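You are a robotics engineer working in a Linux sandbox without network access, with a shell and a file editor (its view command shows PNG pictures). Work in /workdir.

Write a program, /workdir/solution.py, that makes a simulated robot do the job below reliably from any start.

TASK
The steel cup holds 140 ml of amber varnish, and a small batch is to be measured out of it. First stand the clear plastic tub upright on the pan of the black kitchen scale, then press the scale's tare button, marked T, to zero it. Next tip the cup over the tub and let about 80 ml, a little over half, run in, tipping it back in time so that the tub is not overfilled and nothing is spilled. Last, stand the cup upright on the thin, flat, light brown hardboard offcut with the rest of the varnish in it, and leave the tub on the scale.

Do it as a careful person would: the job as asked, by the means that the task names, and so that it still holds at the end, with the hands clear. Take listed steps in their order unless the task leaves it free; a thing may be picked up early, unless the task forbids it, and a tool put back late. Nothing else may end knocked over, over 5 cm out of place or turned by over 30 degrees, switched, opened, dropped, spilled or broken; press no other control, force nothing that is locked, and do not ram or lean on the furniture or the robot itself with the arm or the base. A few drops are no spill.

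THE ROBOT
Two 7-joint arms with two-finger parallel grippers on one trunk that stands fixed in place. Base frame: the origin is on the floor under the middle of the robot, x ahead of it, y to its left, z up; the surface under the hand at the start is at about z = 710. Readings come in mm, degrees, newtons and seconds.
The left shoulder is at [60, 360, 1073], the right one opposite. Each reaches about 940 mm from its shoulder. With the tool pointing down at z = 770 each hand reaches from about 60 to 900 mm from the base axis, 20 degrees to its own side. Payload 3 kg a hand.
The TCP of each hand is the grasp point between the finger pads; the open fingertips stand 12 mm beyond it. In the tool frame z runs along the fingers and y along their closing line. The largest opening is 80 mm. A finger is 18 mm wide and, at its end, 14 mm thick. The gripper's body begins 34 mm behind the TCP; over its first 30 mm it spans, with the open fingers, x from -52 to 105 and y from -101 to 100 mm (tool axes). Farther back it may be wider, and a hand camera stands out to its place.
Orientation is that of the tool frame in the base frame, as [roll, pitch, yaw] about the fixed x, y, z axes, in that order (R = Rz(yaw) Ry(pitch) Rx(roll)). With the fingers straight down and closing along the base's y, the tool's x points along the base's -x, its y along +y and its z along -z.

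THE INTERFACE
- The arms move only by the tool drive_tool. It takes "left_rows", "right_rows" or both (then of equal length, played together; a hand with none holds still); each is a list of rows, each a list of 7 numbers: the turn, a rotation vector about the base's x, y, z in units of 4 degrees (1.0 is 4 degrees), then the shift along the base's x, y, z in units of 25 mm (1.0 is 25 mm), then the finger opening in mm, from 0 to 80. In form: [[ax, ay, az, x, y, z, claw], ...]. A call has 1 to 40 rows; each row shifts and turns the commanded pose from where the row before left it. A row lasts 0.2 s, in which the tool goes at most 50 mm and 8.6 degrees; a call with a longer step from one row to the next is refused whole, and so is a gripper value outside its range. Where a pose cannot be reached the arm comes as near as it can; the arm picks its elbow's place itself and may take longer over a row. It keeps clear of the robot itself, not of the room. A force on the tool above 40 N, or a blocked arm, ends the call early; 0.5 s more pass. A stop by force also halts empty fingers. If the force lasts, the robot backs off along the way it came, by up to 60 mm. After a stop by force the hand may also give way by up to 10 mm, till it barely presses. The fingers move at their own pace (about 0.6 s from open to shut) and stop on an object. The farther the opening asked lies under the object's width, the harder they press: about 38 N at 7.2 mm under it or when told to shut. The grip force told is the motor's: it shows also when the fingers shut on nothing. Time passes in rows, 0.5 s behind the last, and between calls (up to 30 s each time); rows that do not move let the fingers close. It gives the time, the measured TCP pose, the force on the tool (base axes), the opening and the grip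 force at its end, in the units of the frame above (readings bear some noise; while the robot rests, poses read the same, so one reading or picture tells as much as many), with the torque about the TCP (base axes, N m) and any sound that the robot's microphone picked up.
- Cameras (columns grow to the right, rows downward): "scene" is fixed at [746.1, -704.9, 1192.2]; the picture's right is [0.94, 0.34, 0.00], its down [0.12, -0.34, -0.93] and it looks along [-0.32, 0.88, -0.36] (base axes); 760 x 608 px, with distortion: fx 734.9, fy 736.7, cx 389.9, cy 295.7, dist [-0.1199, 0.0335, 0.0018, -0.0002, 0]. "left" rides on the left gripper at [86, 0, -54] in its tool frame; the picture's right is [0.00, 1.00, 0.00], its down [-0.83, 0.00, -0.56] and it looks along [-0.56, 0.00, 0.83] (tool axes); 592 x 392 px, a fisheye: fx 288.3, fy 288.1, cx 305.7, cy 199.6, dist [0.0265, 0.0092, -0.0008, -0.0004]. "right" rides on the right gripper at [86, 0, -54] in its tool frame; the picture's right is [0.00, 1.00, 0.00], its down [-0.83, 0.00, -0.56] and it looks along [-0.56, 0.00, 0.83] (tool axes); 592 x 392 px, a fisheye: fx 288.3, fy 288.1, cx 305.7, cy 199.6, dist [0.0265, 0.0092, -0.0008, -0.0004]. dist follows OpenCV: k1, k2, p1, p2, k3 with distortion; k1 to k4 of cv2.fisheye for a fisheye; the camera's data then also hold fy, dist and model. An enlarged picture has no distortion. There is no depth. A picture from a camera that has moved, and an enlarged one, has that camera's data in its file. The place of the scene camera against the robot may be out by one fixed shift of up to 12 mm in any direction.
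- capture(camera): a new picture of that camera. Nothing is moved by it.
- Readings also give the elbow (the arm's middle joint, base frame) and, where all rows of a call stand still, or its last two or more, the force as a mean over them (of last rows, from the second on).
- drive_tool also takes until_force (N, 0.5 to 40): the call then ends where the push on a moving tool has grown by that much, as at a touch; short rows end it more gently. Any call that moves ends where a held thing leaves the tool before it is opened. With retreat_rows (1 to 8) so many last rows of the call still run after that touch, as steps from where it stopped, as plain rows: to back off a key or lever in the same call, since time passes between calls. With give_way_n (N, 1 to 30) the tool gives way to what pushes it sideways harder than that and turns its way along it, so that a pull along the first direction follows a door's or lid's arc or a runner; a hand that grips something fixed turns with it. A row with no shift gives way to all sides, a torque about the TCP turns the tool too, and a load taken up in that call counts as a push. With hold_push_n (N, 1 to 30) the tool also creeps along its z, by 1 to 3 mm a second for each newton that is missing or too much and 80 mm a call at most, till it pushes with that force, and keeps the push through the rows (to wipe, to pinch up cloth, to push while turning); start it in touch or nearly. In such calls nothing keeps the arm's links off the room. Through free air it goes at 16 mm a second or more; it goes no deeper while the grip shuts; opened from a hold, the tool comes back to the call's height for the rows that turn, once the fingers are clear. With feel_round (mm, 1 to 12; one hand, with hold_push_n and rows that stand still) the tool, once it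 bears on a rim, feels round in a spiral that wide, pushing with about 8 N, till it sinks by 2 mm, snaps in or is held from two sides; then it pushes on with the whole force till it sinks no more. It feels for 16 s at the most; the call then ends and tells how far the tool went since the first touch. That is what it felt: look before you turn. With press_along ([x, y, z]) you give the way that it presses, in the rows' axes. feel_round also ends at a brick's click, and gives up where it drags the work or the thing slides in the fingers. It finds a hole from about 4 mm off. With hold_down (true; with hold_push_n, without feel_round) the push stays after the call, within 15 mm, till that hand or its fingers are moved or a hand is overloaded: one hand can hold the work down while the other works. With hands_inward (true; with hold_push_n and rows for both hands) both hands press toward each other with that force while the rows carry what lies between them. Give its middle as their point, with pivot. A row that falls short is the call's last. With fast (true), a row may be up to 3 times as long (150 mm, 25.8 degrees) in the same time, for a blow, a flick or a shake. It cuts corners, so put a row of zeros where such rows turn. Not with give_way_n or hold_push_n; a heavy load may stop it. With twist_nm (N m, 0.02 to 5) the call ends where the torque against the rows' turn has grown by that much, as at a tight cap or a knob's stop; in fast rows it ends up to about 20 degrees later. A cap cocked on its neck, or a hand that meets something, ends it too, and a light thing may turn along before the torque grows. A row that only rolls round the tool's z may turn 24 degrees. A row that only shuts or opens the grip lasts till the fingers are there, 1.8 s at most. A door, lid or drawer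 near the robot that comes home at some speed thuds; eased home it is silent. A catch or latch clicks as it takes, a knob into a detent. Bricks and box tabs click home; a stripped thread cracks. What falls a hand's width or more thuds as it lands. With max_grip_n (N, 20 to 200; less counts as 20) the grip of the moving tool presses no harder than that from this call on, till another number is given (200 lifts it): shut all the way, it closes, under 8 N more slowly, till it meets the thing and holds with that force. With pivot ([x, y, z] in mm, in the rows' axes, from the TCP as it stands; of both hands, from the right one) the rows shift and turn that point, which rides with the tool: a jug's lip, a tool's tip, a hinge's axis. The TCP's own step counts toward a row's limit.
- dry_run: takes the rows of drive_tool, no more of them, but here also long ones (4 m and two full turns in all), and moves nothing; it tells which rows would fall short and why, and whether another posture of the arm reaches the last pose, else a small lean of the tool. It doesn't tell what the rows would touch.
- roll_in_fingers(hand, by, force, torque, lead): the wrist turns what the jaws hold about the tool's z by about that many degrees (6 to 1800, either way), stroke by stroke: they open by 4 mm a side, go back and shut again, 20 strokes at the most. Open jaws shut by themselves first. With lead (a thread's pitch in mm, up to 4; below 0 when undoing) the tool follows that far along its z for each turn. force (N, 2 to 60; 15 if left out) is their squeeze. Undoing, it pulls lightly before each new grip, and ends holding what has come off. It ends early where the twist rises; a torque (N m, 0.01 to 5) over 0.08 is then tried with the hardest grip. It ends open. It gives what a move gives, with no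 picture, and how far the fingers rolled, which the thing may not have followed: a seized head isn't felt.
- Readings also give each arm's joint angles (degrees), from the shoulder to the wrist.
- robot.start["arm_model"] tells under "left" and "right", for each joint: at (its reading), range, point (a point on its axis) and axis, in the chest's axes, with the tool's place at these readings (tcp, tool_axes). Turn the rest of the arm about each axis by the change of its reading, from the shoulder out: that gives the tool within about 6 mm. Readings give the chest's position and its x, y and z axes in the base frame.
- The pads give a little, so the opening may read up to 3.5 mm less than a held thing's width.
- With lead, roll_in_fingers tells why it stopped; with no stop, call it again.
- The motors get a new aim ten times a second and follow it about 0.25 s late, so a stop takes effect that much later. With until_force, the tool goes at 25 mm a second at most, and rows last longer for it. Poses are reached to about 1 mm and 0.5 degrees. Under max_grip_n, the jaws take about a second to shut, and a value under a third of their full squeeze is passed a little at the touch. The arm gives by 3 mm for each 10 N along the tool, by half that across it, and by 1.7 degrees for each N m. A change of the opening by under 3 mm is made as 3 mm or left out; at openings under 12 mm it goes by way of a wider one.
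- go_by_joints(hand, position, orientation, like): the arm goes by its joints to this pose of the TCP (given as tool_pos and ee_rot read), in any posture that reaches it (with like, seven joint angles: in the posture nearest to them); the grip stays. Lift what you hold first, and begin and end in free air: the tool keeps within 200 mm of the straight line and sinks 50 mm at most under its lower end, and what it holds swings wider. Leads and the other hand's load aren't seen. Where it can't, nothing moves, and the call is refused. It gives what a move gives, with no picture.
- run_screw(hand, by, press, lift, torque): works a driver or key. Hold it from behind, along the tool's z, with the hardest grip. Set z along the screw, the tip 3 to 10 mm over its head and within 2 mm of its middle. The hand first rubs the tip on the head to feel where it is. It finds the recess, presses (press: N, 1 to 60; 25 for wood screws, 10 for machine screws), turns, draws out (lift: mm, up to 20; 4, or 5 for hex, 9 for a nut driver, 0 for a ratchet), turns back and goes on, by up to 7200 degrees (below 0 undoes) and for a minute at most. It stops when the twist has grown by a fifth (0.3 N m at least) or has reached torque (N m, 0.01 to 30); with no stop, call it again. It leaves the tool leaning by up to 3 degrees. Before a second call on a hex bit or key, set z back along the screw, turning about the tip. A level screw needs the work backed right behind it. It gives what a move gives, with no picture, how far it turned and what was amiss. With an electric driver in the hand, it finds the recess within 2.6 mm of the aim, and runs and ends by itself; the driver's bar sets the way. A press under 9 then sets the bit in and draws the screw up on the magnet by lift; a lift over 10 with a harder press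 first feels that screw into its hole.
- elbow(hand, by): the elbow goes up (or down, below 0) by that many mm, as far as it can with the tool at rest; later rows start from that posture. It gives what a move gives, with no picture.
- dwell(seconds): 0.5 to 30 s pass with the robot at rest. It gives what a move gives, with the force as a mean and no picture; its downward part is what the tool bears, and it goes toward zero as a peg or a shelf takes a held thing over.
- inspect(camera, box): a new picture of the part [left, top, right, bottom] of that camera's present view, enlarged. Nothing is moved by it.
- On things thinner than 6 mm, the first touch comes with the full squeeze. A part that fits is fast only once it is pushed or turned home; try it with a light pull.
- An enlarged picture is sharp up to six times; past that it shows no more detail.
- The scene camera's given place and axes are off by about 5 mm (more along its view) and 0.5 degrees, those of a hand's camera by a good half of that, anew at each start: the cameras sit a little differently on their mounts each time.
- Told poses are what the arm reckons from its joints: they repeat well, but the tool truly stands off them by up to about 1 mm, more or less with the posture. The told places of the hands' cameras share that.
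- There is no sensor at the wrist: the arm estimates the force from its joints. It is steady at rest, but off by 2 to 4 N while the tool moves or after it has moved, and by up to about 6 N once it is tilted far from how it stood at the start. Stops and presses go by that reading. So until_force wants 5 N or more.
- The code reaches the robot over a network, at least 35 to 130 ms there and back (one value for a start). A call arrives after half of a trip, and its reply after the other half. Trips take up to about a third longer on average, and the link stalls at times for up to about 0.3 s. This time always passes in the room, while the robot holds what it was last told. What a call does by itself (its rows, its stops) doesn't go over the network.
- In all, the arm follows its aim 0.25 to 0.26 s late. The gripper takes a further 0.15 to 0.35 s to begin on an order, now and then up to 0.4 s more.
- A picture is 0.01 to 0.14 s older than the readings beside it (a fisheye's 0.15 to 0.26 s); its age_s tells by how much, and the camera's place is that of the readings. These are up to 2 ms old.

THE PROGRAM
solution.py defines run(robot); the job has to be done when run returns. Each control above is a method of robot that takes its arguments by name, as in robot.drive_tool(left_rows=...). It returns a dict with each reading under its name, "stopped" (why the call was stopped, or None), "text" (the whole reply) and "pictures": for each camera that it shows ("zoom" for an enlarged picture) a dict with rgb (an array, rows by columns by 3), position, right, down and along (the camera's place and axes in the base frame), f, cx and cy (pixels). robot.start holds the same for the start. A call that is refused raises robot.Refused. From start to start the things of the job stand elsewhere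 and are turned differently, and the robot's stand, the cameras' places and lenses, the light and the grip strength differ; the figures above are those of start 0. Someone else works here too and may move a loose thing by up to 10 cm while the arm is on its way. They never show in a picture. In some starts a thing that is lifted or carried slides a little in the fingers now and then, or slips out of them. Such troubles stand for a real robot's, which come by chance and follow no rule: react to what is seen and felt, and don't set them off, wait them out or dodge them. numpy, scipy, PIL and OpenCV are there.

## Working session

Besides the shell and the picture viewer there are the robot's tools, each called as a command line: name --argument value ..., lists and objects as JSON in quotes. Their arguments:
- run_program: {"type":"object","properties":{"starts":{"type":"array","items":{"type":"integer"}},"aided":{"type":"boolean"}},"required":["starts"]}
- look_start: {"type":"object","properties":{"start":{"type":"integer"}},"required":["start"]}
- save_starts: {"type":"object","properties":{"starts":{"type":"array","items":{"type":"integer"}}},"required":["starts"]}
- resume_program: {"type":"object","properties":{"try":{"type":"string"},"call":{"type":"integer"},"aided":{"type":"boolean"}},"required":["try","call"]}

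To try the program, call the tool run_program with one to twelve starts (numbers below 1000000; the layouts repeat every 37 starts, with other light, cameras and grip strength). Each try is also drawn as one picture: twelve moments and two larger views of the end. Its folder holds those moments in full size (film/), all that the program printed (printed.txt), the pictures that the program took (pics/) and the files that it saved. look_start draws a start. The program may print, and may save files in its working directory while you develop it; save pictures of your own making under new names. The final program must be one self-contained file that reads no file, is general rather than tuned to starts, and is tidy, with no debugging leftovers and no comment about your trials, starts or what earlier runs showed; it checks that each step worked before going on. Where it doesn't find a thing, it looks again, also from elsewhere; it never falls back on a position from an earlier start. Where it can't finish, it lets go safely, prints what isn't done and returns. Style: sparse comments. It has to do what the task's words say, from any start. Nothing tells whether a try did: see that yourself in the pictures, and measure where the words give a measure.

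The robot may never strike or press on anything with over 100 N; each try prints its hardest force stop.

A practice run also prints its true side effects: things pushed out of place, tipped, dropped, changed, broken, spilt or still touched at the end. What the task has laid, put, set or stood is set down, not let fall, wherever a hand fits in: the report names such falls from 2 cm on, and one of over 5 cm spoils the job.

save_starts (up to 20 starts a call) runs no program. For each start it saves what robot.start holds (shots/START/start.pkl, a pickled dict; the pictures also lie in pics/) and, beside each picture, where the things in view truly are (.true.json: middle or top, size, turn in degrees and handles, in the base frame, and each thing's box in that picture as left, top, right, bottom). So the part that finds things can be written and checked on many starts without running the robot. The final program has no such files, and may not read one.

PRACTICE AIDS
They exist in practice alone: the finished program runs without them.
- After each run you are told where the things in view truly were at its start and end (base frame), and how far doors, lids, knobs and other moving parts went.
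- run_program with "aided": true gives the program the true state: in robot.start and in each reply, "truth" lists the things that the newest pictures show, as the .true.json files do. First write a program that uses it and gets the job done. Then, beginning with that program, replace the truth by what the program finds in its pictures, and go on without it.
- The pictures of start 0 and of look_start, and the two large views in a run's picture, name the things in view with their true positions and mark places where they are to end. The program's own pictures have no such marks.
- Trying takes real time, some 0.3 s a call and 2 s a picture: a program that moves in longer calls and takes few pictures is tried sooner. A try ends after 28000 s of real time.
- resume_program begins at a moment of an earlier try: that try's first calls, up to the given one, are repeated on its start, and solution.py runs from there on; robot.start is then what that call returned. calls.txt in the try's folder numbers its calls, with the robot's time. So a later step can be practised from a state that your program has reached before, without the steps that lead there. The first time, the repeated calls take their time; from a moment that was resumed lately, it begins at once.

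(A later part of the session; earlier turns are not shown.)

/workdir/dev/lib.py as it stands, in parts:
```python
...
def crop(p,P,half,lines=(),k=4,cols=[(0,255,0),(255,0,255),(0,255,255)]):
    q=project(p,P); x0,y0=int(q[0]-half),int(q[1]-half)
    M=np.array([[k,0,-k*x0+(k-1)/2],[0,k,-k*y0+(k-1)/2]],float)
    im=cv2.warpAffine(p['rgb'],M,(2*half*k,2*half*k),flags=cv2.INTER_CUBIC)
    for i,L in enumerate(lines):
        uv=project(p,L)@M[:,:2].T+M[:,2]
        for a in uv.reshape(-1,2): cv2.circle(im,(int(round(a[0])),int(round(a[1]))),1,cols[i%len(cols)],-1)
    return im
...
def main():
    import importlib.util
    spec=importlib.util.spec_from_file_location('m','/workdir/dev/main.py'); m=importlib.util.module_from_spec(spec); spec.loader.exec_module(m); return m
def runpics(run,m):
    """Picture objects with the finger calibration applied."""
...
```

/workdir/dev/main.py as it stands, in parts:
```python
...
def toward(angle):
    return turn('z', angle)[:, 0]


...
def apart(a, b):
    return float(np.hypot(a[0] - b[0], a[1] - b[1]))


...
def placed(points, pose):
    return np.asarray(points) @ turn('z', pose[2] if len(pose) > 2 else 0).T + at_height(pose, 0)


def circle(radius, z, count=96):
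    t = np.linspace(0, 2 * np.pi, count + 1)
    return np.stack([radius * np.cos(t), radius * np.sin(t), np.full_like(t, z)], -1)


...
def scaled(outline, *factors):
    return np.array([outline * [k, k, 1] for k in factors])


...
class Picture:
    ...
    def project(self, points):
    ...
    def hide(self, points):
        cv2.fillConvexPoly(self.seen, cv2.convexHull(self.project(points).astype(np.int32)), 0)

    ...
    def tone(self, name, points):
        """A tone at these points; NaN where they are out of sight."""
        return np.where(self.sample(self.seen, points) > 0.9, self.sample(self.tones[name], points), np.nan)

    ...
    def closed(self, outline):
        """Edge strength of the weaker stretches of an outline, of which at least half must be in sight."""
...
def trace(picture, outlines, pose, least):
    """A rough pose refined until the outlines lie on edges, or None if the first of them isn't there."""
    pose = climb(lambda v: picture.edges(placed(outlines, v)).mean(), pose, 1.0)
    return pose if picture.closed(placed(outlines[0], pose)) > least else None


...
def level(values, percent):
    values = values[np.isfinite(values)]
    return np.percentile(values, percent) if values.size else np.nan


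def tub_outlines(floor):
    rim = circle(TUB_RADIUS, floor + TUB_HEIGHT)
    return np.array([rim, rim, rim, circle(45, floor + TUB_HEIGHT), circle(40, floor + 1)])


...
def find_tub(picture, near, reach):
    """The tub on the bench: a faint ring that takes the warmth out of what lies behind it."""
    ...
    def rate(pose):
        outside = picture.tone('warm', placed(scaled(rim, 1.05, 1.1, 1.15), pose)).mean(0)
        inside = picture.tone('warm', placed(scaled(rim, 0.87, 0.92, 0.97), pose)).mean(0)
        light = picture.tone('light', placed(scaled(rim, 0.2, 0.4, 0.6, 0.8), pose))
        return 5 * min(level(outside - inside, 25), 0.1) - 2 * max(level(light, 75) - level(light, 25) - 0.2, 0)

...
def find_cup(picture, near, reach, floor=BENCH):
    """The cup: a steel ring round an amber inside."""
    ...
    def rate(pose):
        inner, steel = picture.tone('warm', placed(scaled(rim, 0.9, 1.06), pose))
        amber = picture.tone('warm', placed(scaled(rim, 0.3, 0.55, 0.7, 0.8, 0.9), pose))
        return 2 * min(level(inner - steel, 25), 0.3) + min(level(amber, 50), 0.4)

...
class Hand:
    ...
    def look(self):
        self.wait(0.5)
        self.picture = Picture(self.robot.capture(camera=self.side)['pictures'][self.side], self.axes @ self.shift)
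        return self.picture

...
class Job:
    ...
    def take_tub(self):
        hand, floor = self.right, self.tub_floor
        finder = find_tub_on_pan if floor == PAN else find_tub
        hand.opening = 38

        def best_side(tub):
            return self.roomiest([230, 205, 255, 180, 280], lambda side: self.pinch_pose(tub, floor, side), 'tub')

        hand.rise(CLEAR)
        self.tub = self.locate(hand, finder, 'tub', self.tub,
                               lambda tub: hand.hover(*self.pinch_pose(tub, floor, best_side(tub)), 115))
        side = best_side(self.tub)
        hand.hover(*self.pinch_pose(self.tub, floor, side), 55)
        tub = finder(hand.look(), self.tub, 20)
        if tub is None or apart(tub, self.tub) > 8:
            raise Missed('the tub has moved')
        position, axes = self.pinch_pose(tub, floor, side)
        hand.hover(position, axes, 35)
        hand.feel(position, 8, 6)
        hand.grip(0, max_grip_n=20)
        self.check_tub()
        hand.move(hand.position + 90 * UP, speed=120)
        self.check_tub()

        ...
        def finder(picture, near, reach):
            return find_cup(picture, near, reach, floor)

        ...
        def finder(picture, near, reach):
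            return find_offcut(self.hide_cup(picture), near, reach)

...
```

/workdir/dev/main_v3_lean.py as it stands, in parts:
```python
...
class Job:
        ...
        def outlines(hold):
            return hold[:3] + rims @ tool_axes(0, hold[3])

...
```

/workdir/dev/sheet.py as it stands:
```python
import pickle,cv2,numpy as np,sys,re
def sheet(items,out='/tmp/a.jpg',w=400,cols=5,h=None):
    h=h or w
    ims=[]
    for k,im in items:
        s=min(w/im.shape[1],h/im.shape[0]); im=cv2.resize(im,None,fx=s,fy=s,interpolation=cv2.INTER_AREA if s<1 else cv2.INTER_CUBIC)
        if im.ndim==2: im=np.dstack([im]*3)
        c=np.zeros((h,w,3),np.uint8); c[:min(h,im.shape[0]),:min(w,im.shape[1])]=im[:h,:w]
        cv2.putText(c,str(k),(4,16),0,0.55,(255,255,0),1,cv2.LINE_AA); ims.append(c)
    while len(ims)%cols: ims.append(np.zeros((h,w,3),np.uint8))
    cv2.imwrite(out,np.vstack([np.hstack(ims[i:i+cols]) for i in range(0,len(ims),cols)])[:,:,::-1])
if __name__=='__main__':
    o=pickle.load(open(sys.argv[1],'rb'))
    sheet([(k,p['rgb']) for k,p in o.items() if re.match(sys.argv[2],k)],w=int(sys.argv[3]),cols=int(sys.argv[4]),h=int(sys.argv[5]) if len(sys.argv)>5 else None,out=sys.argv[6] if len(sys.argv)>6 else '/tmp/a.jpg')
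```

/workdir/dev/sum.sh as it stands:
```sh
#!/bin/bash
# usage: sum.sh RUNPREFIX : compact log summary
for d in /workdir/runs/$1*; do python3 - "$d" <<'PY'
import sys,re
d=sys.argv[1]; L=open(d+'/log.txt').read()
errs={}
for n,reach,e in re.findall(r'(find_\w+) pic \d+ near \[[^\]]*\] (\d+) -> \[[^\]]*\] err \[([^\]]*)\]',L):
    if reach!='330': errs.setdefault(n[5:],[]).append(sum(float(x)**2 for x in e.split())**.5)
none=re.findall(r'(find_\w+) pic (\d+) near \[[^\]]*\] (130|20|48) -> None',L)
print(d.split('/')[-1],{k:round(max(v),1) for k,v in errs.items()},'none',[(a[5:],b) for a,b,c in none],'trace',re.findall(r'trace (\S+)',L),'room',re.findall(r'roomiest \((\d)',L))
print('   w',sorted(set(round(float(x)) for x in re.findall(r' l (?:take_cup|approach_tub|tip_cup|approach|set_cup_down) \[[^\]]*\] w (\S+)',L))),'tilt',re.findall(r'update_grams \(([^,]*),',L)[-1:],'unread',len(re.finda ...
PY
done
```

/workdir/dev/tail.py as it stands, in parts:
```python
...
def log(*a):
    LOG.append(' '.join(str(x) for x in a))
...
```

run_program --starts '[20,25,26,27,28,33,35,36]' --aided true

```text
start 20: the program ran to its end; ended at 228 s after 174 calls; force stops 0; side effects: none; picture: runs/024_start20/film.png
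truly, at the start (base frame, mm): clear plastic tub middle [577.0, -200.0, 732.0], turned 102.0 degrees; kitchen scale pan top [768.0, 70.0, 728.0], turned -90.0 degrees; kitchen scale tare button middle [664.0, 15.0, 729.0], slid to -0.0 (shut 0.0, open 2.0); steel varnish cup middle [570.0, 5.0, 742.0], turned 64.0 degrees; hardboard offcut middle [383.0, 179.0, 712.0], turned -115.0 degrees; vice jaw middle [582.0, 350.0, 780.0], slid to 0.0 (shut 0.0, open 80.0); soldering station switch middle [793.0, -312.0, 744.0], turned to -22.0 degrees (shut -22.0, open 22.0); soldering iron middle [777.0, -155.0, 752.0], turned 180.0 degrees; vice screw bar middle [582.0, 425.0, 756.0], turned to 0.0 degrees (shut 0.0, open 200.0); soldering station middle [870.0, -280.0, 752.0], turned 180.0 degrees; cotton rag middle [623.0, -433.0, 715.0], its own corners [[708.0, -333.0, 711.0], [531.0, -339.0, 714.0], [532.0, -531.0, 713.0], [714.0, -530.0, 712.0]], 87% lying open; soldering iron rest middle [790.0, -155.0, 737.0], turned 180.0 degrees; reel of solder middle [735.0, -65.0, 725.0], turned 180.0 degrees; kitchen scale middle [750.0, 70.0, 719.0], turned -90.0 degrees; red test prod middle [705.0, -510.0, 718.0], turned 180.0 degrees; paint brush middle [830.0, 310.0, 718.0], turned -177.0 degrees
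truly, at the end (base frame, mm): clear plastic tub middle [765.0, 67.0, 750.0], turned 89.0 degrees; kitchen scale pan top [768.0, 70.0, 728.0], turned -90.0 degrees; kitchen scale tare button middle [664.0, 15.0, 729.0], slid to -0.0 (shut 0.0, open 2.0); steel varnish cup middle [392.0, 181.0, 745.0], turned 62.0 degrees; hardboard offcut middle [383.0, 179.0, 712.0], turned -115.0 degrees; vice jaw middle [582.0, 350.0, 780.0], slid to 0.0 (shut 0.0, open 80.0); vice screw bar middle [582.0, 425.0, 756.0], turned to 0.0 degrees (shut 0.0, open 200.0); cotton rag middle [623.0, -433.0, 715.0], its own corners [[708.0, -333.0, 711.0], [531.0, -339.0, 714.0], [532.0, -531.0, 713.0], [714.0, -530.0, 712.0]], 87% lying open; lab oven heat dial middle [622.0, 740.0, 972.0], turned to -0.0 degrees (shut 0.0, open 270.0); red test prod middle [705.0, -510.0, 718.0], turned 180.0 degrees
truly, parts that move: kitchen scale tare button slides from 0 (shut) to 2 (open) mm: -0 at the start, -0 to 1.5 on the way, -0 at the end; vice jaw slides from 0 (shut) to 80 (open) mm: 0 at the start, 0 to 0 on the way, 0 at the end; soldering station switch turns from -22 (shut) to 22 (open) degrees: -22 at the start, -22 to -22 on the way, -22 at the end; vice screw bar turns from 0 (shut) to 200 (open) degrees: 0 at the start, 0 to 0 on the way, 0 at the end; lab oven heat dial turns from 0 (shut) to 270 (open) degrees: -0 at the start, -0 to -0 on the way, -0 at the end
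Done: the tub holds 92 g, about 71 ml.

start 25: the program ran to its end; ended at 245 s after 195 calls; force stops 0; side effects: none; picture: runs/024_start25/film.png
truly, at the start (base frame, mm): clear plastic tub middle [514.0, -104.0, 732.0], turned 137.0 degrees; kitchen scale pan top [718.0, 120.0, 728.0], turned -90.0 degrees; kitchen scale tare button middle [614.0, 65.0, 729.0], slid to -0.0 (shut 0.0, open 2.0); steel varnish cup middle [497.0, 56.0, 742.0], turned 148.0 degrees; hardboard offcut middle [269.0, 153.0, 712.0], turned -37.0 degrees; vice jaw middle [532.0, 400.0, 780.0], slid to 0.0 (shut 0.0, open 80.0); soldering iron middle [727.0, -105.0, 752.0], turned 180.0 degrees; soldering station switch middle [743.0, -262.0, 744.0], turned to -22.0 degrees (shut -22.0, open 22.0); soldering iron rest middle [740.0, -105.0, 737.0], turned 180.0 degrees; reel of solder middle [685.0, -15.0, 725.0], turned -180.0 degrees; soldering station middle [820.0, -230.0, 752.0], turned 180.0 degrees; vice screw bar middle [532.0, 475.0, 756.0], turned to 0.0 degrees (shut 0.0, open 200.0); cotton rag middle [573.0, -383.0, 715.0], its own corners [[658.0, -283.0, 711.0], [481.0, -289.0, 714.0], [482.0, -481.0, 713.0], [665.0, -479.0, 712.0]], 87% lying open; kitchen scale middle [700.0, 120.0, 719.0], turned -90.0 degrees
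truly, at the end (base frame, mm): clear plastic tub middle [716.0, 120.0, 750.0], turned 122.0 degrees; kitchen scale pan top [718.0, 120.0, 728.0], turned -90.0 degrees; kitchen scale tare button middle [614.0, 65.0, 729.0], slid to -0.0 (shut 0.0, open 2.0); steel varnish cup middle [268.0, 163.0, 745.0], turned 112.0 degrees; hardboard offcut middle [269.0, 153.0, 712.0], turned -37.0 degrees; vice jaw middle [532.0, 400.0, 780.0], slid to 0.0 (shut 0.0, open 80.0); vice screw bar middle [532.0, 475.0, 756.0], turned to 0.0 degrees (shut 0.0, open 200.0); cotton rag middle [573.0, -383.0, 715.0], its own corners [[658.0, -283.0, 711.0], [481.0, -289.0, 714.0], [482.0, -481.0, 713.0], [665.0, -479.0, 712.0]], 87% lying open; red test prod middle [655.0, -460.0, 718.0], turned 180.0 degrees; wire brush middle [548.0, -688.0, 724.0], turned -94.0 degrees; growler switch middle [668.0, -696.0, 744.0], turned to -22.0 degrees (shut -22.0, open 22.0)
truly, parts that move: kitchen scale tare button slides from 0 (shut) to 2 (open) mm: -0 at the start, -0 to 1.6 on the way, -0 at the end; vice jaw slides from 0 (shut) to 80 (open) mm: 0 at the start, 0 to 0 on the way, 0 at the end; soldering station switch turns from -22 (shut) to 22 (open) degrees: -22 at the start, -22 to -22 on the way, -22 at the end; vice screw bar turns from 0 (shut) to 200 (open) degrees: 0 at the start, 0 to 0 on the way, 0 at the end; growler switch turns from -22 (shut) to 22 (open) degrees: -22 at the start, -22 to -22 on the way, -22 at the end
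MISSED: the tub has moved
Done: the tub holds 92 g, about 71 ml.

start 26: the program ran to its end; ended at 221 s after 168 calls; force stops 0; side effects: none; picture: runs/024_start26/film.png
truly, at the start (base frame, mm): clear plastic tub middle [489.0, -144.0, 732.0], turned 76.0 degrees; kitchen scale pan top [718.0, 70.0, 728.0], turned -90.0 degrees; kitchen scale tare button middle [614.0, 15.0, 729.0], slid to -0.0 (shut 0.0, open 2.0); steel varnish cup middle [476.0, -5.0, 742.0], turned 70.0 degrees; hardboard offcut middle [345.0, 177.0, 712.0], turned 48.0 degrees; vice jaw middle [532.0, 350.0, 780.0], slid to 0.0 (shut 0.0, open 80.0); soldering station switch middle [743.0, -312.0, 744.0], turned to -22.0 degrees (shut -22.0, open 22.0); vice screw bar middle [532.0, 425.0, 756.0], turned to 0.0 degrees (shut 0.0, open 200.0); cotton rag middle [573.0, -433.0, 715.0], its own corners [[658.0, -333.0, 711.0], [481.0, -339.0, 714.0], [482.0, -531.0, 713.0], [664.0, -529.0, 712.0]], 87% lying open; soldering iron middle [727.0, -155.0, 752.0], turned 180.0 degrees; soldering station middle [820.0, -280.0, 752.0], turned 180.0 degrees; soldering iron rest middle [740.0, -155.0, 737.0], turned 180.0 degrees; kitchen scale middle [700.0, 70.0, 719.0], turned -90.0 degrees; red test prod middle [655.0, -510.0, 718.0], turned 180.0 degrees; reel of solder middle [685.0, -65.0, 725.0], turned 180.0 degrees; paint brush middle [780.0, 310.0, 718.0], turned -177.0 degrees
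truly, at the end (base frame, mm): clear plastic tub middle [713.0, 68.0, 750.0], turned 63.0 degrees; kitchen scale pan top [718.0, 70.0, 728.0], turned -90.0 degrees; kitchen scale tare button middle [614.0, 15.0, 729.0], slid to -0.0 (shut 0.0, open 2.0); steel varnish cup middle [337.0, 177.0, 745.0], turned 69.0 degrees; hardboard offcut middle [345.0, 177.0, 712.0], turned 48.0 degrees; vice jaw middle [532.0, 350.0, 780.0], slid to 0.0 (shut 0.0, open 80.0); vice screw bar middle [532.0, 425.0, 756.0], turned to 0.0 degrees (shut 0.0, open 200.0); cotton rag middle [573.0, -433.0, 715.0], its own corners [[658.0, -333.0, 711.0], [481.0, -339.0, 714.0], [482.0, -531.0, 713.0], [664.0, -529.0, 712.0]], 87% lying open; red test prod middle [655.0, -510.0, 718.0], turned 180.0 degrees; wire brush middle [548.0, -739.0, 724.0], turned -94.0 degrees
truly, parts that move: kitchen scale tare button slides from 0 (shut) to 2 (open) mm: -0 at the start, -0 to 1.4 on the way, -0 at the end; vice jaw slides from 0 (shut) to 80 (open) mm: 0 at the start, 0 to 0 on the way, 0 at the end; soldering station switch turns from -22 (shut) to 22 (open) degrees: -22 at the start, -22 to -22 on the way, -22 at the end; vice screw bar turns from 0 (shut) to 200 (open) degrees: 0 at the start, 0 to 0 on the way, 0 at the end; lab oven heat dial turns from 0 (shut) to 270 (open) degrees: -0 at the start, -0 to -0 on the way, -0 at the end
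Done: the tub holds 92 g, about 71 ml.

start 27: the program ran to its end; ended at 237 s after 187 calls; force stops 0; side effects: none; picture: runs/024_start27/film.png
truly, at the start (base frame, mm): clear plastic tub middle [448.0, -260.0, 732.0], turned 70.0 degrees; kitchen scale pan top [718.0, 70.0, 728.0], turned -90.0 degrees; kitchen scale tare button middle [614.0, 15.0, 729.0], slid to -0.0 (shut 0.0, open 2.0); steel varnish cup middle [586.0, -74.0, 742.0], turned -77.0 degrees; hardboard offcut middle [266.0, 112.0, 712.0], turned 6.0 degrees; vice jaw middle [532.0, 350.0, 780.0], slid to 0.0 (shut 0.0, open 80.0); kitchen scale middle [700.0, 70.0, 719.0], turned -90.0 degrees; vice screw bar middle [532.0, 425.0, 756.0], turned to 0.0 degrees (shut 0.0, open 200.0); paint brush middle [780.0, 310.0, 718.0], turned -177.0 degrees; lid middle [900.0, 60.0, 829.0], turned -90.0 degrees; reel of solder middle [685.0, -65.0, 725.0], turned -180.0 degrees; cotton rag middle [573.0, -433.0, 715.0], its own corners [[658.0, -333.0, 711.0], [481.0, -339.0, 714.0], [482.0, -531.0, 713.0], [665.0, -529.0, 712.0]], 87% lying open; soldering station switch middle [743.0, -312.0, 744.0], turned to -22.0 degrees (shut -22.0, open 22.0); tin of insulating varnish middle [900.0, 60.0, 768.0], turned -90.0 degrees; oil can middle [950.0, 220.0, 803.0], turned -120.0 degrees; soldering iron middle [727.0, -155.0, 752.0], turned 180.0 degrees
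truly, at the end (base frame, mm): clear plastic tub middle [716.0, 68.0, 750.0], turned 57.0 degrees; kitchen scale pan top [718.0, 70.0, 728.0], turned -90.0 degrees; kitchen scale tare button middle [614.0, 15.0, 729.0], slid to -0.0 (shut 0.0, open 2.0); steel varnish cup middle [261.0, 117.0, 745.0], turned -76.0 degrees; hardboard offcut middle [266.0, 112.0, 712.0], turned 6.0 degrees; vice jaw middle [532.0, 350.0, 780.0], slid to 0.0 (shut 0.0, open 80.0); vice screw bar middle [532.0, 425.0, 756.0], turned to 0.0 degrees (shut 0.0, open 200.0); cotton rag middle [573.0, -433.0, 715.0], its own corners [[658.0, -333.0, 711.0], [481.0, -339.0, 714.0], [482.0, -531.0, 713.0], [665.0, -529.0, 712.0]], 87% lying open; red test prod middle [655.0, -510.0, 718.0], turned 180.0 degrees; wire brush middle [548.0, -738.0, 724.0], turned -94.0 degrees
truly, parts that move: kitchen scale tare button slides from 0 (shut) to 2 (open) mm: -0 at the start, -0 to 1.5 on the way, -0 at the end; vice jaw slides from 0 (shut) to 80 (open) mm: 0 at the start, 0 to 0 on the way, 0 at the end; vice screw bar turns from 0 (shut) to 200 (open) degrees: 0 at the start, 0 to 0 on the way, 0 at the end; soldering station switch turns from -22 (shut) to 22 (open) degrees: -22 at the start, -22 to -22 on the way, -22 at the end
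Done: the tub holds 93 g, about 72 ml.

start 28: the program ran to its end; ended at 238 s after 180 calls; force stops 0; side effects: none; picture: runs/024_start28/film.png
truly, at the start (base frame, mm): clear plastic tub middle [516.0, -268.0, 732.0], turned -74.0 degrees; kitchen scale pan top [718.0, 70.0, 728.0], turned -90.0 degrees; kitchen scale tare button middle [614.0, 15.0, 729.0], slid to -0.0 (shut 0.0, open 2.0); steel varnish cup middle [516.0, -2.0, 742.0], turned -127.0 degrees; hardboard offcut middle [302.0, 157.0, 712.0], turned 58.0 degrees; vice jaw middle [532.0, 350.0, 780.0], slid to 0.0 (shut 0.0, open 80.0); vice screw bar middle [532.0, 425.0, 756.0], turned to 0.0 degrees (shut 0.0, open 200.0); kitchen scale middle [700.0, 70.0, 719.0], turned -90.0 degrees; paint brush middle [780.0, 310.0, 718.0], turned -177.0 degrees; soldering station switch middle [743.0, -312.0, 744.0], turned to -22.0 degrees (shut -22.0, open 22.0); soldering iron middle [727.0, -155.0, 752.0], turned 180.0 degrees; cotton rag middle [573.0, -433.0, 715.0], its own corners [[658.0, -333.0, 711.0], [481.0, -339.0, 714.0], [482.0, -531.0, 713.0], [665.0, -529.0, 712.0]], 87% lying open; reel of solder middle [685.0, -65.0, 725.0], turned -180.0 degrees; soldering iron rest middle [740.0, -155.0, 737.0], turned 180.0 degrees; lid middle [900.0, 60.0, 829.0], turned -90.0 degrees; soldering station middle [820.0, -280.0, 752.0], turned 180.0 degrees
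truly, at the end (base frame, mm): clear plastic tub middle [714.0, 70.0, 750.0], turned -86.0 degrees; kitchen scale pan top [718.0, 70.0, 728.0], turned -90.0 degrees; kitchen scale tare button middle [614.0, 15.0, 729.0], slid to -0.0 (shut 0.0, open 2.0); steel varnish cup middle [294.0, 156.0, 745.0], turned -126.0 degrees; hardboard offcut middle [302.0, 157.0, 712.0], turned 58.0 degrees; vice jaw middle [532.0, 350.0, 780.0], slid to 0.0 (shut 0.0, open 80.0); vice screw bar middle [532.0, 425.0, 756.0], turned to 0.0 degrees (shut 0.0, open 200.0); cotton rag middle [573.0, -433.0, 715.0], its own corners [[658.0, -333.0, 711.0], [481.0, -339.0, 714.0], [482.0, -531.0, 713.0], [665.0, -529.0, 712.0]], 87% lying open; lab oven heat dial middle [572.0, 740.0, 972.0], turned to -0.0 degrees (shut 0.0, open 270.0); red test prod middle [655.0, -510.0, 718.0], turned 180.0 degrees; wire brush middle [548.0, -738.0, 724.0], turned -94.0 degrees
truly, parts that move: kitchen scale tare button slides from 0 (shut) to 2 (open) mm: -0 at the start, -0 to 1.4 on the way, -0 at the end; vice jaw slides from 0 (shut) to 80 (open) mm: 0 at the start, 0 to 0 on the way, 0 at the end; vice screw bar turns from 0 (shut) to 200 (open) degrees: 0 at the start, 0 to 0 on the way, 0 at the end; soldering station switch turns from -22 (shut) to 22 (open) degrees: -22 at the start, -22 to -22 on the way, -22 at the end; lab oven heat dial turns from 0 (shut) to 270 (open) degrees: -0 at the start, -0 to -0 on the way, -0 at the end
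Done: the tub holds 92 g, about 71 ml.

start 33: the program ran to its end; ended at 280 s after 211 calls; force stops 0; side effects: none; picture: runs/024_start33/film.png
truly, at the start (base frame, mm): clear plastic tub middle [540.0, -120.0, 732.0], turned 79.0 degrees; kitchen scale pan top [718.0, 70.0, 728.0], turned -90.0 degrees; kitchen scale tare button middle [614.0, 15.0, 729.0], slid to -0.0 (shut 0.0, open 2.0); steel varnish cup middle [505.0, 24.0, 742.0], turned -149.0 degrees; hardboard offcut middle [331.0, 84.0, 712.0], turned -77.0 degrees; soldering iron middle [727.0, -155.0, 752.0], turned 180.0 degrees; soldering station switch middle [743.0, -312.0, 744.0], turned to -22.0 degrees (shut -22.0, open 22.0); vice jaw middle [532.0, 350.0, 780.0], slid to 0.0 (shut 0.0, open 80.0); reel of solder middle [685.0, -65.0, 725.0], turned 180.0 degrees; soldering iron rest middle [740.0, -155.0, 737.0], turned 180.0 degrees; soldering station middle [820.0, -280.0, 752.0], turned 180.0 degrees; kitchen scale middle [700.0, 70.0, 719.0], turned -90.0 degrees; cotton rag middle [573.0, -433.0, 715.0], its own corners [[658.0, -333.0, 711.0], [481.0, -339.0, 714.0], [482.0, -531.0, 713.0], [664.0, -529.0, 712.0]], 87% lying open; paint brush middle [780.0, 310.0, 718.0], turned -177.0 degrees; lid middle [900.0, 60.0, 829.0], turned -90.0 degrees; vice screw bar middle [532.0, 425.0, 756.0], turned to 0.0 degrees (shut 0.0, open 200.0)
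truly, at the end (base frame, mm): clear plastic tub middle [714.0, 65.0, 750.0], turned 69.0 degrees; kitchen scale pan top [718.0, 70.0, 728.0], turned -90.0 degrees; kitchen scale tare button middle [614.0, 15.0, 729.0], slid to -0.0 (shut 0.0, open 2.0); steel varnish cup middle [339.0, 91.0, 745.0], turned -146.0 degrees; hardboard offcut middle [331.0, 84.0, 712.0], turned -77.0 degrees; vice jaw middle [532.0, 350.0, 780.0], slid to 0.0 (shut 0.0, open 80.0); vice screw bar middle [532.0, 425.0, 756.0], turned to 0.0 degrees (shut 0.0, open 200.0); cotton rag middle [573.0, -433.0, 715.0], its own corners [[658.0, -333.0, 711.0], [481.0, -339.0, 714.0], [482.0, -531.0, 713.0], [664.0, -529.0, 712.0]], 87% lying open; lab oven heat dial middle [572.0, 740.0, 972.0], turned to -0.0 degrees (shut 0.0, open 270.0); red test prod middle [655.0, -510.0, 718.0], turned 180.0 degrees; wire brush middle [548.0, -739.0, 724.0], turned -94.0 degrees
truly, parts that move: kitchen scale tare button slides from 0 (shut) to 2 (open) mm: -0 at the start, -0 to 1.4 on the way, -0 at the end; soldering station switch turns from -22 (shut) to 22 (open) degrees: -22 at the start, -22 to -22 on the way, -22 at the end; vice jaw slides from 0 (shut) to 80 (open) mm: 0 at the start, 0 to 0 on the way, 0 at the end; vice screw bar turns from 0 (shut) to 200 (open) degrees: 0 at the start, 0 to 0 on the way, 0 at the end; lab oven heat dial turns from 0 (shut) to 270 (open) degrees: -0 at the start, -0 to -0 on the way, -0 at the end
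MISSED: the tub has moved
MISSED: the tub has moved
MISSED: the tub has moved
MISSED: the tub has moved
Done: the tub holds 92 g, about 71 ml.

start 35: the program ran to its end; ended at 215 s after 171 calls; force stops 0; side effects: none; picture: runs/024_start35/film.png
truly, at the start (base frame, mm): clear plastic tub middle [483.0, -201.0, 732.0], turned -112.0 degrees; kitchen scale pan top [718.0, 70.0, 728.0], turned -90.0 degrees; kitchen scale tare button middle [614.0, 15.0, 729.0], slid to -0.0 (shut 0.0, open 2.0); steel varnish cup middle [490.0, -38.0, 742.0], turned -72.0 degrees; hardboard offcut middle [301.0, 183.0, 712.0], turned 99.0 degrees; vice jaw middle [532.0, 350.0, 780.0], slid to 0.0 (shut 0.0, open 80.0); vice screw bar middle [532.0, 425.0, 756.0], turned to 0.0 degrees (shut 0.0, open 200.0); cotton rag middle [573.0, -433.0, 715.0], its own corners [[658.0, -333.0, 711.0], [481.0, -339.0, 714.0], [482.0, -531.0, 713.0], [664.0, -529.0, 712.0]], 87% lying open; paint brush middle [780.0, 310.0, 718.0], turned -177.0 degrees; kitchen scale middle [700.0, 70.0, 719.0], turned -90.0 degrees; soldering station switch middle [743.0, -312.0, 744.0], turned to -22.0 degrees (shut -22.0, open 22.0); soldering iron middle [727.0, -155.0, 752.0], turned 180.0 degrees; reel of solder middle [685.0, -65.0, 725.0], turned 180.0 degrees; soldering iron rest middle [740.0, -155.0, 737.0], turned 180.0 degrees
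truly, at the end (base frame, mm): clear plastic tub middle [714.0, 67.0, 750.0], turned -128.0 degrees; kitchen scale pan top [718.0, 70.0, 728.0], turned -90.0 degrees; kitchen scale tare button middle [614.0, 15.0, 729.0], slid to -0.0 (shut 0.0, open 2.0); steel varnish cup middle [294.0, 171.0, 745.0], turned -70.0 degrees; hardboard offcut middle [301.0, 183.0, 712.0], turned 99.0 degrees; vice jaw middle [532.0, 350.0, 780.0], slid to 0.0 (shut 0.0, open 80.0); vice screw bar middle [532.0, 425.0, 756.0], turned to 0.0 degrees (shut 0.0, open 200.0); cotton rag middle [573.0, -433.0, 715.0], its own corners [[658.0, -333.0, 711.0], [481.0, -339.0, 714.0], [482.0, -531.0, 713.0], [664.0, -529.0, 712.0]], 87% lying open; lab oven heat dial middle [572.0, 740.0, 972.0], turned to -0.0 degrees (shut 0.0, open 270.0); red test prod middle [655.0, -510.0, 718.0], turned 180.0 degrees; wire brush middle [548.0, -739.0, 724.0], turned -94.0 degrees
truly, parts that move: kitchen scale tare button slides from 0 (shut) to 2 (open) mm: -0 at the start, -0 to 1.6 on the way, -0 at the end; vice jaw slides from 0 (shut) to 80 (open) mm: 0 at the start, 0 to 0 on the way, 0 at the end; vice screw bar turns from 0 (shut) to 200 (open) degrees: 0 at the start, 0 to 0 on the way, 0 at the end; soldering station switch turns from -22 (shut) to 22 (open) degrees: -22 at the start, -22 to -22 on the way, -22 at the end; lab oven heat dial turns from 0 (shut) to 270 (open) degrees: -0 at the start, -0 to -0 on the way, -0 at the end
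Done: the tub holds 92 g, about 71 ml.

start 36: the program ran to its end; ended at 235 s after 178 calls; force stops 0; side effects: none; picture: runs/024_start36/film.png
truly, at the start (base frame, mm): clear plastic tub middle [525.0, -208.0, 732.0], turned 180.0 degrees; kitchen scale pan top [718.0, 20.0, 728.0], turned -90.0 degrees; kitchen scale tare button middle [614.0, -35.0, 729.0], slid to -0.0 (shut 0.0, open 2.0); steel varnish cup middle [498.0, -95.0, 742.0], turned -84.0 degrees; hardboard offcut middle [329.0, -79.0, 712.0], turned 131.0 degrees; vice jaw middle [532.0, 300.0, 780.0], slid to 0.0 (shut 0.0, open 80.0); cotton rag middle [573.0, -483.0, 715.0], its own corners [[658.0, -383.0, 711.0], [481.0, -389.0, 714.0], [482.0, -581.0, 713.0], [665.0, -579.0, 712.0]], 87% lying open; kitchen scale middle [700.0, 20.0, 719.0], turned -90.0 degrees; soldering station switch middle [743.0, -362.0, 744.0], turned to -22.0 degrees (shut -22.0, open 22.0); red test prod middle [655.0, -560.0, 718.0], turned 180.0 degrees; vice screw bar middle [532.0, 375.0, 756.0], turned to 0.0 degrees (shut 0.0, open 200.0); reel of solder middle [685.0, -115.0, 725.0], turned -180.0 degrees; soldering station middle [820.0, -330.0, 752.0], turned 180.0 degrees; soldering iron middle [727.0, -205.0, 752.0], turned 180.0 degrees
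truly, at the end (base frame, mm): clear plastic tub middle [715.0, 18.0, 750.0], turned 166.0 degrees; kitchen scale pan top [718.0, 20.0, 728.0], turned -90.0 degrees; kitchen scale tare button middle [614.0, -35.0, 729.0], slid to -0.0 (shut 0.0, open 2.0); steel varnish cup middle [328.0, -89.0, 745.0], turned -84.0 degrees; hardboard offcut middle [329.0, -79.0, 712.0], turned 131.0 degrees; vice screw bar middle [532.0, 375.0, 756.0], turned to 0.0 degrees (shut 0.0, open 200.0); vice jaw middle [532.0, 300.0, 780.0], slid to 0.0 (shut 0.0, open 80.0); cotton rag middle [573.0, -483.0, 715.0], its own corners [[658.0, -383.0, 711.0], [481.0, -389.0, 714.0], [482.0, -581.0, 713.0], [665.0, -579.0, 712.0]], 87% lying open; red test prod middle [655.0, -560.0, 718.0], turned 180.0 degrees; soldering station switch middle [743.0, -362.0, 744.0], turned to -22.0 degrees (shut -22.0, open 22.0)
truly, parts that move: kitchen scale tare button slides from 0 (shut) to 2 (open) mm: -0 at the start, -0 to 1.4 on the way, -0 at the end; vice jaw slides from 0 (shut) to 80 (open) mm: 0 at the start, 0 to 0 on the way, 0 at the end; soldering station switch turns from -22 (shut) to 22 (open) degrees: -22 at the start, -22 to -22 on the way, -22 at the end; vice screw bar turns from 0 (shut) to 200 (open) degrees: 0 at the start, 0 to 0 on the way, 0 at the end
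Done: the tub holds 92 g, about 71 ml.
```

```bash
cd /workdir; bash dev/sum.sh 024
```

```text
024_start20 {'scale': 1.7, 'tub': 1.7, 'tub_on_pan': 2.1, 'cup': 0.9, 'offcut': 1.7} none [] trace ['0.03', '0.56', '0.68', '0.67', '0.36', '0.33'] room ['0', '0', '4', '0', '0', '0', '0']
   w [63, 64, 80] tilt ['64.2'] unread 0 []
024_start25 {'scale': 1.7, 'tub': 3.0, 'tub_on_pan': 1.4, 'cup': 1.1, 'offcut': 3.8} none [('tub', '4')] trace ['-0.04', '0.04', '0.78', '0.83', '0.83', '0.45', '0.35'] room ['0', '0', '0', '0', '0', '4', '0', '0', '1', '1']
   w [64, 65, 80] tilt ['64.0'] unread 0 ['MISSED the tub has moved']
024_start26 {'scale': 2.5, 'tub': 3.2, 'tub_on_pan': 2.1, 'cup': 1.2, 'offcut': 4.0} none [] trace ['0.04', '0.77', '0.8', '0.75', '0.35', '0.33'] room ['0', '0', '4', '0', '0', '0', '0']
   w [64, 80] tilt ['64.0'] unread 0 []
024_start27 {'scale': 4.0, 'tub': 1.7, 'tub_on_pan': 1.8, 'cup': 1.2, 'offcut': 3.6} none [] trace ['-0.02', '0.58', '0.63', '0.67', '0.47', '0.22'] room ['0', '0', '4', '0', '0', '0', '0']
   w [64, 80] tilt ['64.5'] unread 0 []
024_start28 {'scale': 3.2, 'tub': 1.9, 'tub_on_pan': 2.7, 'cup': 2.1, 'offcut': 4.1} none [] trace ['-0.05', '0.82', '0.82', '0.78', '0.41', '0.4'] room ['0', '0', '4', '0', '0', '0', '0']
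   w [64, 65, 80] tilt ['64.3'] unread 0 []
024_start33 {'scale': 3.3, 'tub': 2.5, 'tub_on_pan': 2.9, 'cup': 1.7, 'offcut': 2.6} none [('tub', '4'), ('tub', '7'), ('tub', '10'), ('tub', '13')] trace ['-0.0', '-0.01', '-0.02', '-0.03', '0.02', '0.92', '0.96', '0.97', '0.39', '0.29'] room ['0', '0', '0', '0', '0', '0', '0', '0', '0', '0', '4', '0', '0', '0', '0']
   w [63, 64, 80] tilt ['63.6'] unread 0 ['MISSED the tub has moved', 'MISSED the tub has moved', 'MISSED the tub has moved', 'MISSED the tub has moved']
024_start35 {'scale': 3.0, 'tub': 2.9, 'tub_on_pan': 3.0, 'cup': 2.3, 'offcut': 5.5} none [] trace ['-0.03', '0.97', '0.9', '0.93', '0.36', '0.28'] room ['0', '0', '6', '0', '0', '0', '0']
   w [64, 80] tilt ['64.5'] unread 0 []
024_start36 {'scale': 4.2, 'tub': 2.6, 'tub_on_pan': 2.8, 'cup': 2.0, 'offcut': 3.3} none [] trace ['-0.04', '0.85', '0.82', '0.78', '0.44', '0.43'] room ['0', '0', '0', '0', '0', '0', '0']
   w [65, 80] tilt ['63.5'] unread 0 []
```

```bash
cd /workdir; cat > /tmp/d.py <<'E'
exec(open('/workdir/dev/lib.py').read())
m=main()
ims=[]
for run,ks in (('024_start33',[3,4,16]),('024_start25',[3,4,7])):
    P=runpics(run,m)
    for k in ks:
        p=P[k]; t=p.truth['clear plastic tub']['centre']
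        out=m.tub_outlines(m.BENCH); rim=out[0]
        pose=m.trace(p,out,np.array(t[:2],float),-9)
        outside = p.tone('warm', m.placed(m.scaled(rim, 1.05, 1.1, 1.15), pose)).mean(0)
        inside = p.tone('warm', m.placed(m.scaled(rim, 0.87, 0.92, 0.97), pose)).mean(0)
        light = p.tone('light', m.placed(m.scaled(rim, 0.2, 0.4, 0.6, 0.8), pose))
        print(run,k,pose-t[:2],'closed',round(p.closed(m.placed(rim,pose)),2),'warm',round(m.level(outside-inside,25),3),'light',round(m.level(light,75)-m.level(light,25),2),m.find_tub(p,t,20))
        im=p.rgb.copy()
        for u in p.project(m.placed(rim,pose))[::4]: cv2.circle(im,(int(u[0]),int(u[1])),1,(0,255,0),-1)
        ims.append((f'{run} {k}',im))
sheet(ims,w=640,cols=3,h=424)
E
python3 /tmp/d.py
```

```text
024_start33 3 [-1.89 -0.61] closed 0.67 warm 0.128 light 0.07 [ 538.1 -120.6]
024_start33 4 [ 0.82 -0.  ] closed 0.53 warm 0.001 light 0.09 None
024_start33 16 [ 0.95 -0.38] closed 0.51 warm 0.002 light 0.08 None
024_start25 3 [1.1  1.04] closed 0.66 warm 0.131 light 0.08 [ 515.1  -102.96]
024_start25 4 [ 8.75 -8.53] closed 0.0 warm nan light nan None
024_start25 7 [1.05 1.58] closed 0.56 warm 0.12 light 0.08 [ 576.09 -154.42]
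```

View /tmp/a.jpg

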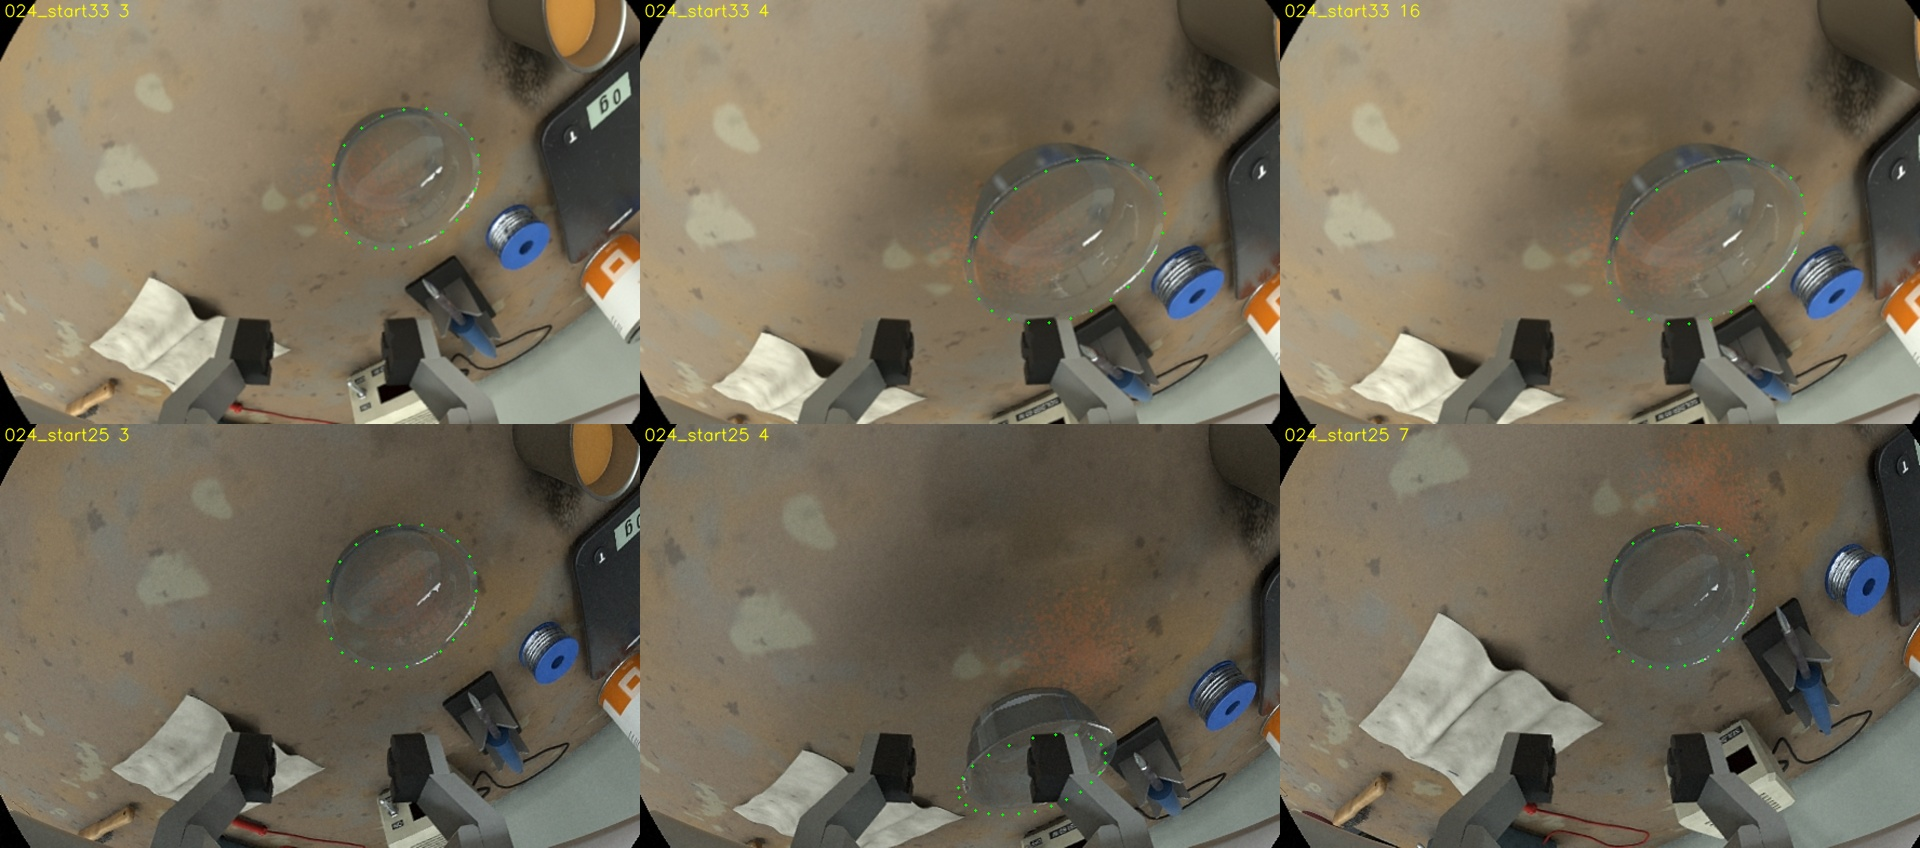

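```bash
cd /workdir; cat > /tmp/d.py <<'E'
exec(open('/workdir/dev/lib.py').read())
import re,os
m=main(); rng=np.random.default_rng(0)
pos=[];neg=[]
for d in sorted(glob.glob('/workdir/runs/01[1-9]*')+glob.glob('/workdir/runs/02*')):
    if not os.path.exists(d+'/log.txt'): continue
    run=d.split('/')[-1]; L=open(d+'/log.txt').read()
    hits=re.findall(r'(find_tub\w*) pic (\d+) near \[([^\]]*)\] 20 ->',L)
    if not hits: continue
    try: P=runpics(run,m)
    except Exception as e: print(run,e); continue
    for f,k,near in hits:
        p=P[int(k)]; near=np.array(near.split(),float); floor=m.PAN if 'pan' in f else m.BENCH
        if 'clear plastic tub' not in p.truth: continue
        t=np.array(p.truth['clear plastic tub']['centre'][:2]); out=m.tub_outlines(floor)
        pose=m.trace(p,out,near,-9); c=p.closed(m.placed(out[0],pose))
        pos.append((round(c,2),run,int(k),round(m.apart(pose,t),1),round(m.apart(near,t),1)))
        for _ in range(25):
            s=t+rng.uniform(10,70)*m.toward(rng.uniform(0,360))[:2]
            q=m.trace(p,out,s,-9)
            if m.apart(q,s)<=8 and m.apart(q,t)>5: neg.append((round(p.closed(m.placed(out[0],q)),2),round(m.apart(q,t)),floor))
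pos.sort(); neg.sort()
print(len(pos),pos[:10],max(x[3] for x in pos if x[0]>0.2)); print(len(neg),neg[-12:])
E
python3 /tmp/d.py
```

```text
46 [(np.float64(-0.03), '014_start9', 4, 62.6, 62.8), (np.float64(-0.03), '015_start22', 4, 88.9, 87.3), (np.float64(-0.02), '024_start25', 4, 80.9, 80.0), (np.float64(0.01), '017_start19', 17, 31.7, 31.9), (np.float64(0.53), '015_start29', 4, 2.1, 1.7), (np.float64(0.53), '024_start33', 10, 1.8, 2.2), (np.float64(0.56), '024_start33', 4, 0.8, 2.0), (np.float64(0.59), '014_start15', 4, 2.0, 2.0), (np.float64(0.59), '024_start33', 16, 1.7, 2.3), (np.float64(0.61), '023_start18', 4, 3.2, 3.3)] 3.6
1025 [(np.float64(0.08), 37, 710.0), (np.float64(0.09), 19, 710.0), (np.float64(0.09), 19, 728.0), (np.float64(0.1), 19, 710.0), (np.float64(0.11), 15, 728.0), (np.float64(0.12), 11, 710.0), (np.float64(0.13), 17, 728.0), (np.float64(0.14), 14, 728.0), (np.float64(0.16), 19, 728.0), (np.float64(0.17), 10, 710.0), (np.float64(0.17), 17, 728.0), (np.float64(0.35), 5, 710.0)]
```

```bash
cd /workdir; python3 - <<'E'
p='/workdir/dev/main.py'; s=open(p).read()
a="        tub = finder(hand.look(), self.tub, 20)\n"
assert s.count(a)==1
s=s.replace(a,"        tub = trace(hand.look(), tub_outlines(floor), self.tub, 0.3)\n")
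open(p,'w').write(s)
E
cat > /tmp/d.py <<'E'
exec(open('/workdir/dev/lib.py').read())
import re,os
m=main()
R={}
_find=m.find
def find(picture,near,reach,outlines,rate,least,yaws=(0,),step=1.5):
    pose=m.trace(picture,outlines,FOUND,-9)
    R.setdefault(KEY,[]).append((round(float(picture.closed(m.placed(outlines[0],pose))+rate(pose)-least),2),round(float(picture.closed(m.placed(outlines[0],pose))),2),TAG))
m.find=find
for d in sorted(glob.glob('/workdir/runs/02[2-4]*')):
    run=d.split('/')[-1]; L=open(d+'/log.txt').read(); P=runpics(run,m)
    last=max(P)
    for f,k,reach,res in re.findall(r'(find_\w*) pic (\d+) near \[[^\]]*\] (130|20) -> \[([^\]]*)\]',L):
        if 'pan' in f or (f=='find_tub' and reach=='20'): continue
        k=int(k); FOUND=np.array(res.split(),float); TAG=f'{run[4:]}:{k}'; end=f=='find_cup' and k==last
        KEY=(f,reach,end); p=P[k]
        if f=='find_offcut':
            cup=np.vstack([m.circle(38.5,-28),m.circle(31,36.5)]); p.hide(p.tcp+cup@p.R.T)
        getattr(m,f)(p,FOUND,20,*([m.BOARD] if end else []))
for k,v in R.items(): v.sort(); print(k,len(v),v[:5])
E
python3 /tmp/d.py; grep -h "330 -> " runs/02[2-4]*/log.txt | awk '{print $1, $3, ($0 ~ /-> None/ ? "none":"found")}' | sort | uniq -c
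```

```text
('find_scale', '130', False) 104 [(0.32, 0.97, 'start28:2'), (0.32, 0.97, 'start32:7'), (0.33, 0.98, 'start18:13'), (0.33, 0.98, 'start18:14'), (0.33, 0.98, 'start18:7')]
('find_tub', '130', False) 23 [(0.36, 0.95, 'start25:6'), (0.51, 0.56, 'start25:7'), (0.51, 0.62, 'start16:6'), (0.57, 0.62, 'start22:3'), (0.58, 0.63, 'start33:15')]
('find_cup', '130', False) 16 [(0.02, 0.47, 'start22:15'), (0.16, 0.61, 'start26:9'), (0.33, 0.78, 'start36:9'), (0.38, 0.83, 'start16:13'), (0.39, 0.84, 'start24:9')]
('find_cup', '20', False) 16 [(0.44, 0.89, 'start27:10'), (0.54, 0.99, 'start24:10'), (0.55, 1.0, 'start11:10'), (0.55, 1.0, 'start14:10'), (0.55, 1.0, 'start16:14')]
('find_offcut', '130', False) 15 [(0.26, 0.6, 'start35:13'), (0.3, 0.64, 'start26:13'), (0.32, 0.66, 'start33:25'), (0.33, 0.67, 'start16:17'), (0.34, 0.68, 'start18:19')]
('find_cup', '130', True) 15 [(0.55, 1.0, 'start11:14'), (0.55, 1.0, 'start14:14'), (0.55, 1.0, 'start16:18'), (0.55, 1.0, 'start18:20'), (0.55, 1.0, 'start20:14')]
     15 find_cup 1 found
      4 find_cup 1 none
     15 find_offcut 1 found
     15 find_scale 1 found
     15 find_tub 1 found
```

```bash
cd /workdir; cat > /tmp/d.py <<'E'
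exec(open('/workdir/dev/lib.py').read())
m=main()
ims=[]
for run,k in (('023_start22',15),('024_start26',9),('024_start36',9)):
    P=runpics(run,m); p=P[k]; t=p.truth['steel varnish cup']['centre']
    rim=m.circle(32,m.BENCH+m.CUP_HEIGHT); out=m.scaled(rim,1,35.5/32)
    pose=m.trace(p,out,np.array(t[:2],float),-9); pose2=m.find_cup(p,t,130)
    print(run,pose-t[:2],pose2-t[:2],[round(p.closed(m.placed(o,q)),2) for q in (pose,pose2) for o in out])
    ims.append((run,crop(p.data,np.array([*t[:2],772.]),70,[m.placed(o,pose2)[::4]-(p.position-p.data['position']) for o in out],k=4)))
sheet(ims,w=560,cols=3,h=560)
E
python3 /tmp/d.py
```

```text
023_start22 [0.68 0.14] [0.67 0.15] [np.float64(1.0), np.float64(0.5), np.float64(1.0), np.float64(0.5)]
024_start26 [1.9  0.58] [1.78 0.68] [np.float64(0.73), np.float64(0.84), np.float64(0.7), np.float64(0.85)]
024_start36 [ 1.85 -0.74] [ 1.88 -0.7 ] [np.float64(0.79), np.float64(0.85), np.float64(0.79), np.float64(0.85)]
```

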